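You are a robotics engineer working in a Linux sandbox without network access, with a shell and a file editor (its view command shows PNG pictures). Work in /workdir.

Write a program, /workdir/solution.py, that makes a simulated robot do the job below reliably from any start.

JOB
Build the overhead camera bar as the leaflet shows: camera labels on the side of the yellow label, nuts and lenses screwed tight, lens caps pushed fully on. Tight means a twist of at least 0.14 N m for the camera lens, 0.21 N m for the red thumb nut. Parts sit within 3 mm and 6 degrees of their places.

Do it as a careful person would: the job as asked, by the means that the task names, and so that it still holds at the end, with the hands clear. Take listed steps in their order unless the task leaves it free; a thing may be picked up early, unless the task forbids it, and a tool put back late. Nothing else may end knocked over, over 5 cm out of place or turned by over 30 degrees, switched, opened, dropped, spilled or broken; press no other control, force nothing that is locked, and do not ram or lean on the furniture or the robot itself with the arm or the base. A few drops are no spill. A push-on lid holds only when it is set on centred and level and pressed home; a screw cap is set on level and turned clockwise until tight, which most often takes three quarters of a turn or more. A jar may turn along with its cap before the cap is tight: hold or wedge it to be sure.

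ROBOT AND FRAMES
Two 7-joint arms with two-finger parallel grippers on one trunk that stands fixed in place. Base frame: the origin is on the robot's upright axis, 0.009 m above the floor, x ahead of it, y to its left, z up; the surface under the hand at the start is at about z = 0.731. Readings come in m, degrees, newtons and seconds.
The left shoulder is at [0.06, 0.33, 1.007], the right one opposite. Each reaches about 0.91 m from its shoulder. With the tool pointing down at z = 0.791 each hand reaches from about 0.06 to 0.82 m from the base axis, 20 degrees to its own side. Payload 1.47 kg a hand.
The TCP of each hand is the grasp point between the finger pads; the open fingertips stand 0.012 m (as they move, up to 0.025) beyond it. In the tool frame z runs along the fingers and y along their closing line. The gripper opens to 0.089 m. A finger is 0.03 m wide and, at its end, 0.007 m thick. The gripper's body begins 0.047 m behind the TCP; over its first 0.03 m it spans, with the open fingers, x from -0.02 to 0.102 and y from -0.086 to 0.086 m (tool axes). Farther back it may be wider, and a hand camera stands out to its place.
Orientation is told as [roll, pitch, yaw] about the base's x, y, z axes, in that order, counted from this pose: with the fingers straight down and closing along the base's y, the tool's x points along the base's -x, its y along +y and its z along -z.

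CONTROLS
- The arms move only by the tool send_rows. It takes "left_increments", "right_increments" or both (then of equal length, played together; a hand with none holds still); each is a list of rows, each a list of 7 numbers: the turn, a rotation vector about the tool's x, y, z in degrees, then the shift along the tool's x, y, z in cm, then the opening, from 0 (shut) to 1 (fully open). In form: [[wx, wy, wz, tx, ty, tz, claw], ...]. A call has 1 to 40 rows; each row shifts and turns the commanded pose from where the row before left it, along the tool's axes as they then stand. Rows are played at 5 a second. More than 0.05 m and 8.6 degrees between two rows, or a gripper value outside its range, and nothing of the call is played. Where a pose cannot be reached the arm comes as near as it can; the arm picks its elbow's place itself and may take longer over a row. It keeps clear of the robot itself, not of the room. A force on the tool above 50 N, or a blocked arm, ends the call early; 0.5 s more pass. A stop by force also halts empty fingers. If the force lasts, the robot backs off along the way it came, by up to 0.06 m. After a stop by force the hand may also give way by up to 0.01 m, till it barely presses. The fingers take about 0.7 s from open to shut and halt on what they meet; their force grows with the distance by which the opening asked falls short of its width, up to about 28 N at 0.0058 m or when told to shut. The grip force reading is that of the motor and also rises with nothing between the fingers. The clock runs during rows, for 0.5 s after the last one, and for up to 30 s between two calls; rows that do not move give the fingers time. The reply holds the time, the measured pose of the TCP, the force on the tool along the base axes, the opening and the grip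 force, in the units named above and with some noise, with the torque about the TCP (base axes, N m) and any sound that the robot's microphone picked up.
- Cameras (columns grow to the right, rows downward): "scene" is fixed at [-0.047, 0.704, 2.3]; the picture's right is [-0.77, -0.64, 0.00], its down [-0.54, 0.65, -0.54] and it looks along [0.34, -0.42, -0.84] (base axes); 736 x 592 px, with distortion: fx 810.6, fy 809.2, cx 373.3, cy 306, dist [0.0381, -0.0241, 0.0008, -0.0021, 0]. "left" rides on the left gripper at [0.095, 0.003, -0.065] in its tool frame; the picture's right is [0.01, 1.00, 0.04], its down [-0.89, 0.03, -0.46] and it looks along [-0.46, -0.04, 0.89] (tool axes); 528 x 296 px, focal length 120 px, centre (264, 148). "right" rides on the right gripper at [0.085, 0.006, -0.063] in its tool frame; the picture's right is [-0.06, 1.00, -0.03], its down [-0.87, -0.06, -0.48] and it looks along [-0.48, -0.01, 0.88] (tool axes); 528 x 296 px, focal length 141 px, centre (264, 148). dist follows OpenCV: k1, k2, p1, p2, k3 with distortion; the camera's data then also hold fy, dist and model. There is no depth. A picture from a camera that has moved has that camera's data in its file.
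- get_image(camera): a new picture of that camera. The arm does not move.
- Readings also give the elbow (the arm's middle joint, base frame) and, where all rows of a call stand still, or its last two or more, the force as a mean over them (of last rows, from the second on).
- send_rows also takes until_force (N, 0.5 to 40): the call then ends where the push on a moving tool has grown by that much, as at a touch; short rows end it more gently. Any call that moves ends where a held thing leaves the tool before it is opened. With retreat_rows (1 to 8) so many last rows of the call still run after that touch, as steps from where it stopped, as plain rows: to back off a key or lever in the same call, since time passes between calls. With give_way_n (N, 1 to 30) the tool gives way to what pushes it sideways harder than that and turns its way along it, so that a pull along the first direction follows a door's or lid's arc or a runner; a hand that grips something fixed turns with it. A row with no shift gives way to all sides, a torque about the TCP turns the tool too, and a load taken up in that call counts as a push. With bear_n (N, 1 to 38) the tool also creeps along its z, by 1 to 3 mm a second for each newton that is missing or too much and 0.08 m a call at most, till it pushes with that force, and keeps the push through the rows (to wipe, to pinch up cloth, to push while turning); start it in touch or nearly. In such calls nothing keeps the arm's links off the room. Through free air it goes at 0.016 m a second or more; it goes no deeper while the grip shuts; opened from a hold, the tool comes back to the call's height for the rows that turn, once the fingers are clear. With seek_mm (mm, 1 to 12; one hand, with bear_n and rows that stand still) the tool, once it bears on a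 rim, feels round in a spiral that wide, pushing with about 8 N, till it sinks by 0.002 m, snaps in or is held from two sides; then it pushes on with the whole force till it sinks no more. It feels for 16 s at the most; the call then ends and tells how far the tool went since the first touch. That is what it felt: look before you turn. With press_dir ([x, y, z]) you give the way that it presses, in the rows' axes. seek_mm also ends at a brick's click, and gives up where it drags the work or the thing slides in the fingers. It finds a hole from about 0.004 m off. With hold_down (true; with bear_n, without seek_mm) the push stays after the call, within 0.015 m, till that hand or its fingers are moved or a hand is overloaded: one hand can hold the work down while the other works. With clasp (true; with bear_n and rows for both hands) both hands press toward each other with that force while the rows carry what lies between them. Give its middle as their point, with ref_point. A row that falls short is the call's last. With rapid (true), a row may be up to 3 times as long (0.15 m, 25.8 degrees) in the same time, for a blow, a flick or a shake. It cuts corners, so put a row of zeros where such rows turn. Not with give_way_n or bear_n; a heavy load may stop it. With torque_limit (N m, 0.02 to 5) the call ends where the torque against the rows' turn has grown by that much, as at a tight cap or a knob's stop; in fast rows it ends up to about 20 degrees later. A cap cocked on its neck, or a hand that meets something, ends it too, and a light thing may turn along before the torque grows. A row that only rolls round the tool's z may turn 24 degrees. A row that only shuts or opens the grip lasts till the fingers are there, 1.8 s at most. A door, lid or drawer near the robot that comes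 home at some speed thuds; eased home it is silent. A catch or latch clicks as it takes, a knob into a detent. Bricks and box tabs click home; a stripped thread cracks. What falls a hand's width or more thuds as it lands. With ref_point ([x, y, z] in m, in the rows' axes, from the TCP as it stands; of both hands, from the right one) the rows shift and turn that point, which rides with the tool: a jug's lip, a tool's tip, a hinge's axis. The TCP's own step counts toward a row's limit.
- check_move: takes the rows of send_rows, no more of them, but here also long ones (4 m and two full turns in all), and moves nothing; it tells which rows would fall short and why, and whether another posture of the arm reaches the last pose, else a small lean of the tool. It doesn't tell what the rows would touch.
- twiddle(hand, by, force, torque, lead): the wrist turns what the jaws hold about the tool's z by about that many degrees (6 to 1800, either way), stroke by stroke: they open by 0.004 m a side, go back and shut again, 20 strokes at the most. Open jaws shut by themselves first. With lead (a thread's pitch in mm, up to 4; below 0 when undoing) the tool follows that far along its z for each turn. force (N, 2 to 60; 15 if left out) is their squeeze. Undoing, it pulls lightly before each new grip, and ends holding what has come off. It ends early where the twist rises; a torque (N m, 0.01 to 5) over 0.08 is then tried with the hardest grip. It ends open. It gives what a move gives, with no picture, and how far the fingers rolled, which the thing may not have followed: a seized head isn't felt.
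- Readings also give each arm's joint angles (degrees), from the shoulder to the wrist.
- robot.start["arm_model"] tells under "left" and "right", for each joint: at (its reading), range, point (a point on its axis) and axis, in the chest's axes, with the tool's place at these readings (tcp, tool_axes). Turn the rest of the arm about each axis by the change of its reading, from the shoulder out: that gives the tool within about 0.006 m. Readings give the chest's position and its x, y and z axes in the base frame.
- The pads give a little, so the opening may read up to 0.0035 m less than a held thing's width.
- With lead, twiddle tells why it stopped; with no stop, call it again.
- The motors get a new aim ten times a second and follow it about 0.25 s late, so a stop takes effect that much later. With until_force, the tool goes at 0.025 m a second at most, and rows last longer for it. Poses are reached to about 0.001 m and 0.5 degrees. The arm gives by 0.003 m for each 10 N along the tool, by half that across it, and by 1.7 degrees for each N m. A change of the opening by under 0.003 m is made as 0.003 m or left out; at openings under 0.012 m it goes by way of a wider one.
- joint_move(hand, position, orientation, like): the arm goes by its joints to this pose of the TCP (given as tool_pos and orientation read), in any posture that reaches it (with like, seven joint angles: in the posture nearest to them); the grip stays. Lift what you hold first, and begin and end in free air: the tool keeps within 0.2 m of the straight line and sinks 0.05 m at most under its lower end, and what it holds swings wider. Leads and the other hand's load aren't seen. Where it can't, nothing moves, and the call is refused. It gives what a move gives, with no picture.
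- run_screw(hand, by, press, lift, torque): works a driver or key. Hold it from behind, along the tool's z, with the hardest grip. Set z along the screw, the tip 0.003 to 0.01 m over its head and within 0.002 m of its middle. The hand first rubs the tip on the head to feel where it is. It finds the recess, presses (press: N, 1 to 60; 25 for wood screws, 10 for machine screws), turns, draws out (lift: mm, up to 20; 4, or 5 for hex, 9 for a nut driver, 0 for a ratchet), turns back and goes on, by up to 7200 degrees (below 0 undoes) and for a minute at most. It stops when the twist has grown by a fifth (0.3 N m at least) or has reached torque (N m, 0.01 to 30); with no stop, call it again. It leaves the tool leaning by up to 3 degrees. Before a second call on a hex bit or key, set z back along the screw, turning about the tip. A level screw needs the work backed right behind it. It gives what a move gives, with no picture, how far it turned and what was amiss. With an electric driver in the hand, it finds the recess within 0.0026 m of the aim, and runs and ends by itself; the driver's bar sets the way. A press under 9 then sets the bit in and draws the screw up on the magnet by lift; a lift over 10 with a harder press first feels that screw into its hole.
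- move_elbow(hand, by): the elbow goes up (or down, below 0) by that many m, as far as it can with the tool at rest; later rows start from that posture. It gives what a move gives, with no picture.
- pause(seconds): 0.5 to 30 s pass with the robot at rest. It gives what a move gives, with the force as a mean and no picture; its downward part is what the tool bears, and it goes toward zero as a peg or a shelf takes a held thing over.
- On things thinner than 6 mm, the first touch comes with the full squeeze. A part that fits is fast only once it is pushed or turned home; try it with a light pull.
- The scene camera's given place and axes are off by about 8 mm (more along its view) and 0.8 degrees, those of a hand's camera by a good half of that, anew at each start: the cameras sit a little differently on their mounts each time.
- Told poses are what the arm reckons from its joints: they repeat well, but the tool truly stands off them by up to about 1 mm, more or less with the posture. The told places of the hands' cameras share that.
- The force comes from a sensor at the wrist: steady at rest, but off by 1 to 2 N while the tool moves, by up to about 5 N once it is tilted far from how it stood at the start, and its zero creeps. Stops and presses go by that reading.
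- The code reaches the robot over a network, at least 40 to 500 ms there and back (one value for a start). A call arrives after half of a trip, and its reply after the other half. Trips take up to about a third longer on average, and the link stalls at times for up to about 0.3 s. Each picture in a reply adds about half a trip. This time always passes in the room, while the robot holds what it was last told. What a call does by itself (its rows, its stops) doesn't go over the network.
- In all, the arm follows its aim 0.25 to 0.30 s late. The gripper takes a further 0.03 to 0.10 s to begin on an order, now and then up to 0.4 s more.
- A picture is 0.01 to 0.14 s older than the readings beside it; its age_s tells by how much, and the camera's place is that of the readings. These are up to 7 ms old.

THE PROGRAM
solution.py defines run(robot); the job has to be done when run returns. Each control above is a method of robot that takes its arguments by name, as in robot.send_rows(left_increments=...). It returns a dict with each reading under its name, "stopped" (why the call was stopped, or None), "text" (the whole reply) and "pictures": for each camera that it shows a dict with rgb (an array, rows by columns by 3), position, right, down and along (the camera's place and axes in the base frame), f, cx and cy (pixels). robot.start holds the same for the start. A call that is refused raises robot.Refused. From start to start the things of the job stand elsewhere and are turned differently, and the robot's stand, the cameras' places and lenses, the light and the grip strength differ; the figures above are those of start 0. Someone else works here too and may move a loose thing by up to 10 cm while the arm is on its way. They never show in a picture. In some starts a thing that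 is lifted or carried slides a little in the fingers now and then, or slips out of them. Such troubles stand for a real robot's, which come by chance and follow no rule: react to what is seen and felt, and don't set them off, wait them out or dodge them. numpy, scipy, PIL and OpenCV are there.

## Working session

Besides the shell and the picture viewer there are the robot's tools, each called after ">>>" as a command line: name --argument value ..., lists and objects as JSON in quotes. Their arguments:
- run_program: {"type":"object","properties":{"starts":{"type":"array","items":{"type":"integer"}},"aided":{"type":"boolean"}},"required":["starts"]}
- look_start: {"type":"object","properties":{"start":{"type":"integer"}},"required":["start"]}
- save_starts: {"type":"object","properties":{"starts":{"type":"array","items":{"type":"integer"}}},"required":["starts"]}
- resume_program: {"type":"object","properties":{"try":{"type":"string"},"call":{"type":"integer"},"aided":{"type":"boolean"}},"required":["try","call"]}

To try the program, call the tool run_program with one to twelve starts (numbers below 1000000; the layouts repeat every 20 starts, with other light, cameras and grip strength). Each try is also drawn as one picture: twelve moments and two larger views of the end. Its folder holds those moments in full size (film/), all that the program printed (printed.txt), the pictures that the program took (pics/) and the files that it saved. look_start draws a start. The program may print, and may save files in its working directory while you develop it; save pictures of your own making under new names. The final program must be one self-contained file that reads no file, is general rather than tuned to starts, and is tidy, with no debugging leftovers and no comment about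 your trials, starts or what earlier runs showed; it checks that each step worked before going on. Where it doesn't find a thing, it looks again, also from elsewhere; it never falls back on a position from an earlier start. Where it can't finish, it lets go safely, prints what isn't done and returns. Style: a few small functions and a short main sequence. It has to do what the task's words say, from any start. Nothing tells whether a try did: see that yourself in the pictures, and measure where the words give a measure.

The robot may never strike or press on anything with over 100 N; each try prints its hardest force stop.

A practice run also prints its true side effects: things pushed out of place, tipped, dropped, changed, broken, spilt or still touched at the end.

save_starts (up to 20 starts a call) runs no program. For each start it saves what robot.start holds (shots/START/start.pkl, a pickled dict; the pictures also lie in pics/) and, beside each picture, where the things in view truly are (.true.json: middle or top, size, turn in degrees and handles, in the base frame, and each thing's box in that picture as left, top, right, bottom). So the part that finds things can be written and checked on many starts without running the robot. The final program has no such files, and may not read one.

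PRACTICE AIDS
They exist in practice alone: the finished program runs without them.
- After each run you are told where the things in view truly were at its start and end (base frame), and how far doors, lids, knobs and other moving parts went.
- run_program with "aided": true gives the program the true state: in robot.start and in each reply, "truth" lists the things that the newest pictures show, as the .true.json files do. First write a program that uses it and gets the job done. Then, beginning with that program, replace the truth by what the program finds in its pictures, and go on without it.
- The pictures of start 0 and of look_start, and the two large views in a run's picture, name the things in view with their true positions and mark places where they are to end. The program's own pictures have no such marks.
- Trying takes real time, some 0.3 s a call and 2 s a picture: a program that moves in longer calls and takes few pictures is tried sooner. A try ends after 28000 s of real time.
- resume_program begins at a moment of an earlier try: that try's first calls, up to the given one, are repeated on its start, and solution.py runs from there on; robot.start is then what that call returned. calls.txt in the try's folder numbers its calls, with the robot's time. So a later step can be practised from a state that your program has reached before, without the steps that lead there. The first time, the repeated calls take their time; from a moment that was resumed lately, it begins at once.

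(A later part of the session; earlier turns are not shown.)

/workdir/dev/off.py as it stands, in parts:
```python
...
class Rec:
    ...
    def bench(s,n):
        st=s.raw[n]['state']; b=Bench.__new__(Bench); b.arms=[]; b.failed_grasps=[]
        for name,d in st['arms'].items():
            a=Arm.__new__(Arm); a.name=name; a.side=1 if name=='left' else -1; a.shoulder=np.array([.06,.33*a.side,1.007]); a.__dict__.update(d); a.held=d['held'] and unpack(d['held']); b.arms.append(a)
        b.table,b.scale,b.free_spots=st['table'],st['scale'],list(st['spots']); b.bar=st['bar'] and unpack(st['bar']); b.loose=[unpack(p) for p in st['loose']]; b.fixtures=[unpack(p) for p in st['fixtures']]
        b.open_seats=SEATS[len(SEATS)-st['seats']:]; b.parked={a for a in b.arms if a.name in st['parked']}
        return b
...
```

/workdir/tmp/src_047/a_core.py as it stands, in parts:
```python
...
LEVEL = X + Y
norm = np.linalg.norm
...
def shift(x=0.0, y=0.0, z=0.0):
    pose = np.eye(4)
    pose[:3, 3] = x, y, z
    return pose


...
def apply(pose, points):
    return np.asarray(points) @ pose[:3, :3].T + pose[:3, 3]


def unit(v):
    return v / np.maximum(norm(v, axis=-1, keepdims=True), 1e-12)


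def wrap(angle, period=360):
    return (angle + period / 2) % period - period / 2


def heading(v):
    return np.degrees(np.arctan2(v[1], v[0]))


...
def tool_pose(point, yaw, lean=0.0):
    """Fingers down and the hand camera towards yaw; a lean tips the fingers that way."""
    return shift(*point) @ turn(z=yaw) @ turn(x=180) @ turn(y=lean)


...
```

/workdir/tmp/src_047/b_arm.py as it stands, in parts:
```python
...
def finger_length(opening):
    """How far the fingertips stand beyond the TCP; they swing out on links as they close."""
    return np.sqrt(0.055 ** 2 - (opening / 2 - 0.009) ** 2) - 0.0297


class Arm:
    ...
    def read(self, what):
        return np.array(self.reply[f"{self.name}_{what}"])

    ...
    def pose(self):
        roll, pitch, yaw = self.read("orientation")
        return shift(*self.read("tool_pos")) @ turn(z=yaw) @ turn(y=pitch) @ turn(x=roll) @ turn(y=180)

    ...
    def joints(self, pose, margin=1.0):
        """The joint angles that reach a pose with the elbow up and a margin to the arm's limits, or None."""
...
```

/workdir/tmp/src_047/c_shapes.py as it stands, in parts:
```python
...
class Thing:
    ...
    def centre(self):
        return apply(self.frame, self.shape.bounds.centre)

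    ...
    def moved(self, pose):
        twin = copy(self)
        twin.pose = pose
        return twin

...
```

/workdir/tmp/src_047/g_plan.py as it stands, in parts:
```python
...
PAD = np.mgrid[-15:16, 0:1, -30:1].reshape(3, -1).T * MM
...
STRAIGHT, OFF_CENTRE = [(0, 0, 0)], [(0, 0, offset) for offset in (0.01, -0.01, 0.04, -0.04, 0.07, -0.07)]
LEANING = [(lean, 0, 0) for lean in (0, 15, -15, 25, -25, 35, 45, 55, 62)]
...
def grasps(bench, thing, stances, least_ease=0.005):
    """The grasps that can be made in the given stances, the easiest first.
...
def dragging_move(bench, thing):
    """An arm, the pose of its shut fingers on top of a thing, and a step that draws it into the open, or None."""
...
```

View /workdir/tmp/m.png

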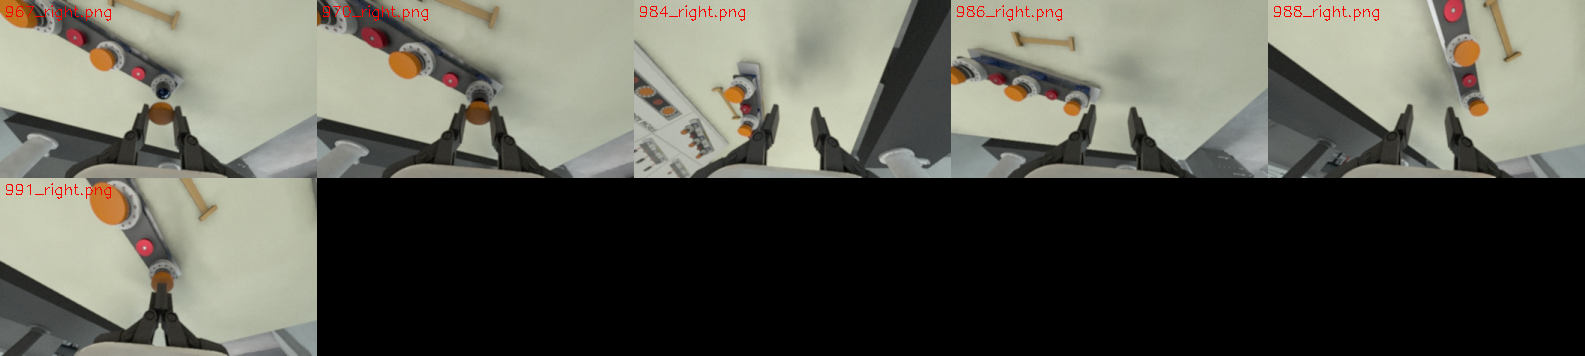

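```bash
cd /workdir && cat src/a_core.py src/b_arm.py; cat dev/t27.py; cat runs/048_start425/printed.txt
```

```text
"""Builds the overhead camera bar: cameras, spacers, plate, nuts, lenses, ring lights, caps.

Lengths are in metres and angles in degrees; a pose is a 4 x 4 matrix in the base frame.
"""
import contextlib
import itertools
from copy import copy
from dataclasses import dataclass, replace
from functools import cache, cached_property

import cv2
import numpy as np
from scipy import ndimage
from scipy.spatial.distance import cdist
from scipy.spatial.transform import Rotation

MM = 0.001
X, Y, Z = np.eye(3)
LEVEL = X + Y
norm = np.linalg.norm


class Trouble(Exception):
    """A step did not go as planned."""


# ---------------------------------------------------------------- poses

def shift(x=0.0, y=0.0, z=0.0):
    pose = np.eye(4)
    pose[:3, 3] = x, y, z
    return pose


def turn(x=0.0, y=0.0, z=0.0):
    pose = np.eye(4)
    pose[:3, :3] = cv2.Rodrigues(np.radians([x, y, z]))[0]
    return pose


def inv(pose):
    return np.linalg.inv(pose)


def apply(pose, points):
    return np.asarray(points) @ pose[:3, :3].T + pose[:3, 3]


def unit(v):
    return v / np.maximum(norm(v, axis=-1, keepdims=True), 1e-12)


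def wrap(angle, period=360):
    return (angle + period / 2) % period - period / 2


def heading(v):
    return np.degrees(np.arctan2(v[1], v[0]))


def angle_about(axis, a, b):
    return np.degrees(np.arctan2(axis @ np.cross(a, b), a @ b))


def turn_between(a, b):
    """The rotation vector, in a's axes, that turns pose a into pose b."""
    return Rotation.from_matrix(a[:3, :3].T @ b[:3, :3]).as_rotvec(degrees=True)


def at_height(pose, z):
    return shift(z=z - pose[2, 3]) @ pose


def tool_pose(point, yaw, lean=0.0):
    """Fingers down and the hand camera towards yaw; a lean tips the fingers that way."""
    return shift(*point) @ turn(z=yaw) @ turn(x=180) @ turn(y=lean)


def way(start, goal, step, spin=0.0, eased=False):
    """Poses on the straight line to the goal, turning by spin about the upright on the way."""
    rest = turn_between(turn(z=spin) @ start, goal)
    line = goal[:3, 3] - start[:3, 3]
    count = int(max(norm(line) / step, (abs(spin) + norm(rest)) / 8.4)) + 1
    strides = [0.5] + [1] * (count - 1) + [0.4, 0.1] if eased else [1] * count
    return [shift(*start[:3, 3] + line * t) @ turn(z=spin * t) @ shift(*-start[:3, 3]) @ start @ turn(*rest * t)
            for t in np.cumsum(strides) / count]


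def camera_pose(picture):
    pose = shift(*picture["position"])
    pose[:3, :3] = Rotation.from_matrix(np.c_[picture["right"], picture["down"], picture["along"]]).as_matrix()
    return pose


# ---------------------------------------------------------------- arms

FULL_OPENING = 0.089
WRIST_DROP, WRIST_OFFSET = 0.247, 0.076
UPPER_ARM, FOREARM = 0.2977, 0.3512
UPPER_ARM_BEND, FOREARM_BEND = 10.16, 12.75


def finger_length(opening):
    """How far the fingertips stand beyond the TCP; they swing out on links as they close."""
    return np.sqrt(0.055 ** 2 - (opening / 2 - 0.009) ** 2) - 0.0297


class Arm:
    def __init__(self, robot, name):
        self.robot, self.name = robot, name
        self.side = 1 if name == "left" else -1
        self.reply = robot.start
        self.shoulder = np.add(robot.start["chest position"], robot.start["arm_model"][name]["point"][0])
        self.aim = self.pose
        self.claw, self.held = 1.0, None
        self.mount = inv(self.pose) @ camera_pose(robot.get_image(camera=name)["pictures"][name])
        self.mount_error, self.calibrated, self.white = np.eye(4), False, np.full(3, 180.0)

    def read(self, what):
        return np.array(self.reply[f"{self.name}_{what}"])

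    @property
    def pose(self):
        roll, pitch, yaw = self.read("orientation")
        return shift(*self.read("tool_pos")) @ turn(z=yaw) @ turn(y=pitch) @ turn(x=roll) @ turn(y=180)

    @property
    def holding(self):
        return bool(self.held) and self.read("opening") > 2 * self.held.extent(Y) - 6 * MM

    def joints(self, pose, margin=1.0):
        """The joint angles that reach a pose with the elbow up and a margin to the arm's limits, or None."""
        along = pose[:3, 2]
        flange = pose[:3, 3] - WRIST_DROP * along - self.shoulder
        forearm = unit(flange * [1, 1, 0]) - 0.3 * Z
        for _ in range(5):
            offset = unit(forearm - (forearm @ along) * along)
            wrist = flange - WRIST_OFFSET * offset
            reach, out = norm(wrist), unit(wrist * [1, 1, 0])
            rise = np.arcsin(wrist[2] / reach)
            at_shoulder, at_wrist = (np.arccos(np.clip((a * a + reach ** 2 - b * b) / (2 * a * reach), -1, 1))
                                     for a, b in ((UPPER_ARM, FOREARM), (FOREARM, UPPER_ARM)))
            slope = rise - at_wrist - np.radians(FOREARM_BEND)
            forearm = np.cos(slope) * out + np.sin(slope) * Z
        hinge = unit(np.cross(forearm, along))
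        second = 90 - np.degrees(rise + at_shoulder) - UPPER_ARM_BEND
        angles = [-self.side * heading(out), second, 0.0, 90 - np.degrees(slope) - second,
                  -self.side * angle_about(forearm, np.cross(Z, out), hinge), angle_about(hinge, forearm, along),
                  self.side * angle_about(-along, offset, pose[:3, 0])]
        fits = (0.18 + 0.02 * margin < reach < UPPER_ARM + FOREARM - 0.008 * margin and wrist[0] > 0.06 * margin
                and norm((flange + self.shoulder)[:2]) > 0.24 + 0.03 * margin and angles[0] < 68 - 8 * margin
                and abs(angles[4]) < 130 and 10 + 5 * margin < angles[5] < 150 and abs(angles[6]) < 180 - 30 * margin)
        return angles if fits else None

    def bearing(self, pose):
        return heading(pose[:3, 3] - WRIST_DROP * pose[:3, 2] - self.shoulder)

    def yaw(self, pose):
        """The yaw of a tool pose, counted on as the wrist would have to turn."""
        return self.bearing(pose) + wrap(heading(pose[:3, 1]) + 90 - self.bearing(pose))

    def drawn_in(self, pose):
        """An upright pose near the shoulder, in about the same direction and as high."""
        spot = self.shoulder + 0.42 * turn(z=np.clip(self.bearing(pose), -55, 55))[:3, 0]
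        return at_height(tool_pose(spot, self.yaw(pose)), pose[2, 3])

    def call(self, control, **arguments):
        """Works a control of the robot; returns why it stopped early, if it did."""
        try:
            self.reply = getattr(self.robot, control)(**arguments)
        except self.robot.Refused as refusal:
            raise Trouble(f"{control} was refused: {refusal}") from refusal
        self.aim = self.pose
        return self.reply["stopped"] or ""

    def play(self, poses, **options):
        """Sends the tool through the poses, one row each."""
        for first in range(0, len(poses), 40):
            chain = [self.aim] + poses[first:first + 40]
            rows = [[*turn_between(a, b).tolist(), *(100 * (inv(a) @ b)[:3, 3]).tolist(), self.claw]
                    for a, b in zip(chain, chain[1:])]
            if stopped := self.call("send_rows", **{self.name + "_increments": rows}, **options):
                return stopped
            if norm(chain[-1][:3, 3] - self.aim[:3, 3]) > 8 * MM and first + 40 >= len(poses):
                self.swing(self.pose, self.read("joint angles").tolist())
                return "the arm fell short"
            if "bear_n" not in options:
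                self.aim = chain[-1]
        return ""

    def way(self, start, goal, step=0.03):
        return way(start, goal, step, self.yaw(goal) - self.yaw(start), eased=True)

    def move(self, goal, step=0.03):
        """A move through free air."""
        if stopped := self.play(self.way(self.aim, goal, step)):
            raise Trouble(stopped)

    def lower(self, height, step, force):
        """Goes straight down to a height unless something pushes back; returns how far short it stopped."""
        start = self.aim
        if self.play(way(start, at_height(start, height), step), until_force=force):
            self.aim = at_height(start, self.pose[2, 3])
        return self.aim[2, 3] - height

    def descend(self, height):
        """Goes straight down to a height through what should be free air."""
        if self.lower(height, 5 * MM, 4):
            raise Trouble("the hand met something")

    def wiggle(self, radius):
        """Rubs round in a small spiral while pressing down lightly."""
        self.play([shift(*radius * np.sin(np.pi * k / 18) * turn(z=60 * k)[:2, 0], -1.3 * MM) @ self.aim
                   for k in range(19)])

    def swing(self, goal, posture=None):
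        """A move by the joints, which sets the commanded pose anew and, with no posture given, the elbow upright."""
        angles = Rotation.from_matrix((goal @ turn(y=180))[:3, :3]).as_euler("xyz", degrees=True)
        if not (posture := posture or self.joints(goal, margin=0)):
            raise Trouble("a pose is out of reach")
        if stopped := self.call("joint_move", hand=self.name, position=goal[:3, 3].tolist(),
                                orientation=angles.tolist(), like=np.array(posture).tolist()):
            raise Trouble(stopped)
        self.aim = goal

    def straighten(self):
        """Puts right an elbow that has wandered aside, or a commanded pose that has crept off the aim."""
        angles = self.read("joint angles").tolist()
        if abs(angles[2]) > 28:
            self.swing(self.aim)
        elif norm((self.pose - self.aim)[:3, 3]) > 1.7 * MM:
            self.swing(self.aim, angles)

    def set_opening(self, opening):
        self.claw = float(np.clip(opening / FULL_OPENING, 0, 1))
        self.play([self.aim])

    def look(self):
        return View(self, self.robot.get_image(camera=self.name)["pictures"][self.name], self.read("opening"))


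# Monte Carlo: a part that someone moved by 5-10 cm: views and plan? args: runs
exec(open('/workdir/dev/t26.py').read().split("if __name__")[0])
Bench.go_over=lambda *a:None; Arm.look=lambda a:1
for run in sys.argv[1:]:
    r=Rec(run); rng=np.random.default_rng(int(run[-3:])); seen=set(); o=[]; N=0
    for n in sorted(r.raw):
        st=r.raw[n]['state']
        if not st['loose'] or st['seats'] in seen or not st['seats']: continue
        seen.add(st['seats'])
        for k in range(4):
            b=r.bench(n); seat=b.open_seats[0]; goal=seat.part(b.bar)
            ts=[t for t in b.loose if t.kind==seat.kind]
            if not ts or seat.kind=='plate': continue
            t=min(ts,key=lambda p:norm(p.centre-goal.centre)); b.loose.remove(t)
            for _ in range(200):
                m=t.moved(shift(*turn(z=rng.uniform(0,360))[:3,0]*rng.uniform(.05,.1))@t.pose)
                if b.room(m.points,b.fixtures[1])>.01: break
            b.loose.append(m); N+=1
            far=min(norm((m.centre-a.shoulder)[:2]) for a in b.arms)
            if far<.7 and b.room(m.points,m)>.04 and far>.3: continue
            nv=len(b.look_round(m))
            try: p=plan(b,m,seat)
            except Trouble: p=None
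            if nv<1 or not p: o.append('%s %s r%.0f v%d %s room%.0f'%(m.kind[:4],np.int32(m.centre[:2]*1000),far*1000,nv,'plan' if p else 'DRAG' if dragging_move(b,m) else 'NONE',b.room(m.points,m)*1000))
    print(run[-3:],N,' | '.join(o),flush=True)
the camera has moved; trying again
no camera can be brought to its place; trying again
no camera can be brought to its place; trying again
no camera can be brought to its place; trying again
no camera can be brought to its place; trying again
no camera can be brought to its place; trying again
no camera can be brought to its place; trying again
no camera can be brought to its place; trying again
stopped: no camera can be brought to its place
not done: camera, spacer, spacer, plate, nut, nut, lens, lens, lens, ring light, ring light, ring light, cap, cap, cap
```

```bash
cd /workdir && sed -n '/def ease/,/^    def [a-z_]*(self/p' src/f_bench.py; sed -n '/^def drag/,$p' src/h_handle.py; sed -n '/^def approach/,/^def /p' src/h_handle.py; cat > dev/t43.py <<'E'
# farthest horizontal fingertip reach at a camera's top with no margin at all, against the spot of try 425
exec(open('/workdir/dev/t26.py').read().split("if __name__")[0])
r=Rec('027_start125'); n=[n for n in sorted(r.raw) if r.raw[n]['state']['loose']][0]; b=r.bench(n); a=b.arms[0]
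t=max([t for t in b.loose if t.kind=='camera'],key=lambda t:t.centre[0]); spot=np.array([.961,.234,0]); out=unit((spot-a.shoulder)*LEVEL)
print('shoulder',a.shoulder,'table',b.table,'scale',t.scale,'r',norm((spot-a.shoulder)[:2]),'yaw to radial',wrap(heading(t.pose[:3,0])-heading(out),90))
for name,h in (('mount top',.044),('body top -6mm',.030)):
  for margin in (0,.5):
    best=(0,0)
    for lean in range(40,85,2):
        pad=apply(tool_pose(0*Z,heading(out),lean),PAD+finger_length(0)*Z); tip=pad[pad[:,2].argmin()]
        for d in np.arange(.85,.95,.001):
            p=a.shoulder*LEVEL+d*out+(b.table+h*t.scale)*Z
            if a.joints(tool_pose(p-tip,heading(out),lean),margin): best=max(best,(round(d,3),lean))
    print(name,margin,best)
b.loose.remove(t)
for d in np.arange(.86,.915,.005):
    m=t.moved(shift(*(a.shoulder+d*out-t.centre)*LEVEL)@t.pose); b.loose.append(m)
    print(round(d,3),'grasp',bool(grasps(b,m,LEANING+OFF_CENTRE)),'drag',bool(dragging_move(b,m))); b.loose.remove(m)
E
python3 dev/t43.py
```

```text
    def ease(self, arm, pose, opening, *but, margin=1.0):
        """How well an arm can stand at a pose: 0 if it cannot, up to 1 with room and joint travel to spare."""
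        angles = arm.joints(pose, margin)
        if not angles or not arm.joints(at_height(pose, self.table + CRUISE), margin):
            return 0.0
        points = apply(pose, hand_points(round(opening / 2 / MM)))
        room = self.room(points, *but) if points[:, 2].min() > self.table - 6 * MM else 0.0
        return np.clip(room / 0.015, 0, 1) * (1 - (angles[6] / 200) ** 2) * min(angles[5] / 40, 1)

    def is_free(self, arm, pose):
def drag(bench, thing, arm, pose, step):
    """Draws a thing over the table with the shut fingers pressed on it."""
    arm.claw = 0.0
    approach(bench, arm, pose, thing, 0.015)
    arm.lower(max(pose[2, 3] - 0.015, pose[2, 3] + bench.table - thing.centre[2]), MM, 2)
    arm.play(way(arm.aim, shift(*step) @ arm.aim, 2 * MM), bear_n=4, press_dir=(-pose[2, :3]).tolist())
    bench.withdraw(arm, shift(*step) @ pose)
    thing.pose = shift(*step) @ thing.pose
    bench.inspect(thing, may_have_fallen=True)


def look_in_hand(arm, held, doubts):
    """Takes a view and fits a held part to it; returns the view and the part, in the tool's frame."""
    view = arm.look()
    view.held.pose = view.tool @ held.pose
    judge(view.held, [view], [], doubts, slack=8)
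    return view, replace(view.held, pose=inv(view.tool) @ view.held.pose)


def set_down(bench, arm, goal):
    pose = goal.pose @ inv(arm.held.pose)
    bench.go_over(arm, pose)
    arm.descend(pose[2, 3] + 0.015)
    arm.lower(pose[2, 3] - 3 * MM, 1.5 * MM, 2)
    if not arm.holding:
        raise Trouble(f"the {goal.kind} slipped out")
    release(arm)
    bench.loose.append(goal)


def insert(arm, entry, rest, play):
    """Feels the held part on to the work, which it meets with the tool at one height and rests on at the other."""
    unloaded = arm.read("force")
    for radius in np.array([1.5, 1.5, 2, 2.5, 3, 3]) * MM:
        if not arm.lower(max(min(entry, arm.aim[2, 3]) - 5 * MM, rest - 2 * MM), 0.6 * MM, 2):
            arm.lower(rest - 2 * MM, 1.5 * MM, 3)
        if not arm.holding:
            break
        if arm.pose[2, 3] < rest + play:
            return
        arm.wiggle(radius)
        arm.play([shift(*np.clip(arm.read("force") - unloaded, -3, 3) * LEVEL * 0.4 * MM) @ arm.aim])
    raise Trouble(f"the {arm.held.kind} does not go on")


def put_in_seat(bench, arm, goal, seat):
    on_bar, depth = inv(bench.bar.pose) @ goal.pose, (seat.entry - seat.rest) * MM * bench.scale
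    _, at_first = look_in_hand(arm, arm.held, FLAT)
    pose, views = goal.pose @ inv(arm.held.pose), []
    if goal.kind == "plate":
        bench.go_over(arm, max((pose @ shift(y=aside) for aside in (-0.12, 0.12)),
                               key=lambda beside: bench.ease(arm, at_height(beside, bench.table + CRUISE), 0)))
        views.append(arm.look())
    bench.go_over(arm, pose)
    for clearance in (0.015, 0.004):
        view, now = look_in_hand(arm, at_first, UP_AND_DOWN)
        views.append(view)
        if now.score < 0.5 * at_first.score:
            raise Trouble(f"the {goal.kind} has turned in the fingers")
        if judge(bench.bar, views, bench.things) < RECOGNISED:
            raise Trouble("the bar has moved")
        goal.pose = bench.bar.pose @ on_bar
        pose = goal.pose @ inv(now.pose @ inv(at_first.pose) @ arm.held.pose)
        arm.move(at_height(pose, arm.aim[2, 3]))
        arm.descend(pose[2, 3] + depth + clearance)
    insert(arm, pose[2, 3] + depth, pose[2, 3], seat.play * MM)
    release(arm)
    bench.loose.append(goal)


def free_hand(bench, thing, grasp):
    """After trouble on the way, sets the held thing down wherever it can be, or finds where it fell."""
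    arm = grasp.arm
    for goal in 2 * [next(resting_places(bench, thing, grasp), thing), thing]:
        with contextlib.suppress(Trouble):
            if arm.holding:
                return set_down(bench, arm, goal)
    if arm.holding:
        arm.lower(bench.table, 4 * MM, 3)
    release(arm)
    bench.loose.append(thing.moved(shift(*(arm.pose[:3, 3] - thing.centre) * LEVEL) @ thing.pose))
    return bench.inspect(bench.loose[-1], may_have_fallen=True)


def carry(bench, thing, grasp, goal, seat=None):
    """Takes a thing to a seat or, with none given, to a place on the table; it never ends holding it."""
    arm = grasp.arm
    pick(bench, thing, grasp)
    try:
        if seat:
            put_in_seat(bench, arm, goal, seat)
        else:
            set_down(bench, arm, goal)
    except Trouble:
        free_hand(bench, thing, grasp)
        raise


def approach(bench, arm, pose, thing, clearance):
    """Brings a hand close over a pose at a thing, and makes sure that the thing is still there."""
    bench.go_over(arm, pose)
    arm.descend(pose[2, 3] + clearance)
    seen = thing.moved(thing.pose)
    judge(seen, [arm.look()], [other for other in bench.things if other is not thing])
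    looked_again = norm(thing.centre - bench.last_alarm) < 1.5 * MM
    if (seen.score < RECOGNISED or norm(seen.centre - thing.centre) > 3 * MM) and not looked_again:
        bench.last_alarm = thing.centre
        raise Trouble(f"the {thing.kind} has moved")


def reach_round(bench, grasp, thing):
shoulder [0.06  0.33  1.007] table 0.7348413601349978 scale 0.9351227060789562 r 0.9060998841187433 yaw to radial 32.63809227698181
mount top 0 (np.float64(0.893), 54)
mount top 0.5 (np.float64(0.88), 48)
body top -6mm 0 (np.float64(0.888), 52)
body top -6mm 0.5 (np.float64(0.878), 48)
0.86 grasp True drag True
0.865 grasp True drag True
0.87 grasp True drag True
0.875 grasp True drag True
0.88 grasp False drag True
0.885 grasp False drag True
0.89 grasp False drag False
0.895 grasp False drag False
0.9 grasp False drag False
0.905 grasp False drag False
0.91 grasp False drag False
0.915 grasp False drag False
```

```bash
cd /workdir && cmp solution.py runs/048_start429/solution.py && echo "identical to the version tried" && python3 -c "import solution; print(solution.run)" && grep -nE "open\(|pickle|truth|imwrite|np\.load|np\.save" solution.py
```

```text
identical to the version tried
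<function run at 0x7fdbc60bb1a0>
```

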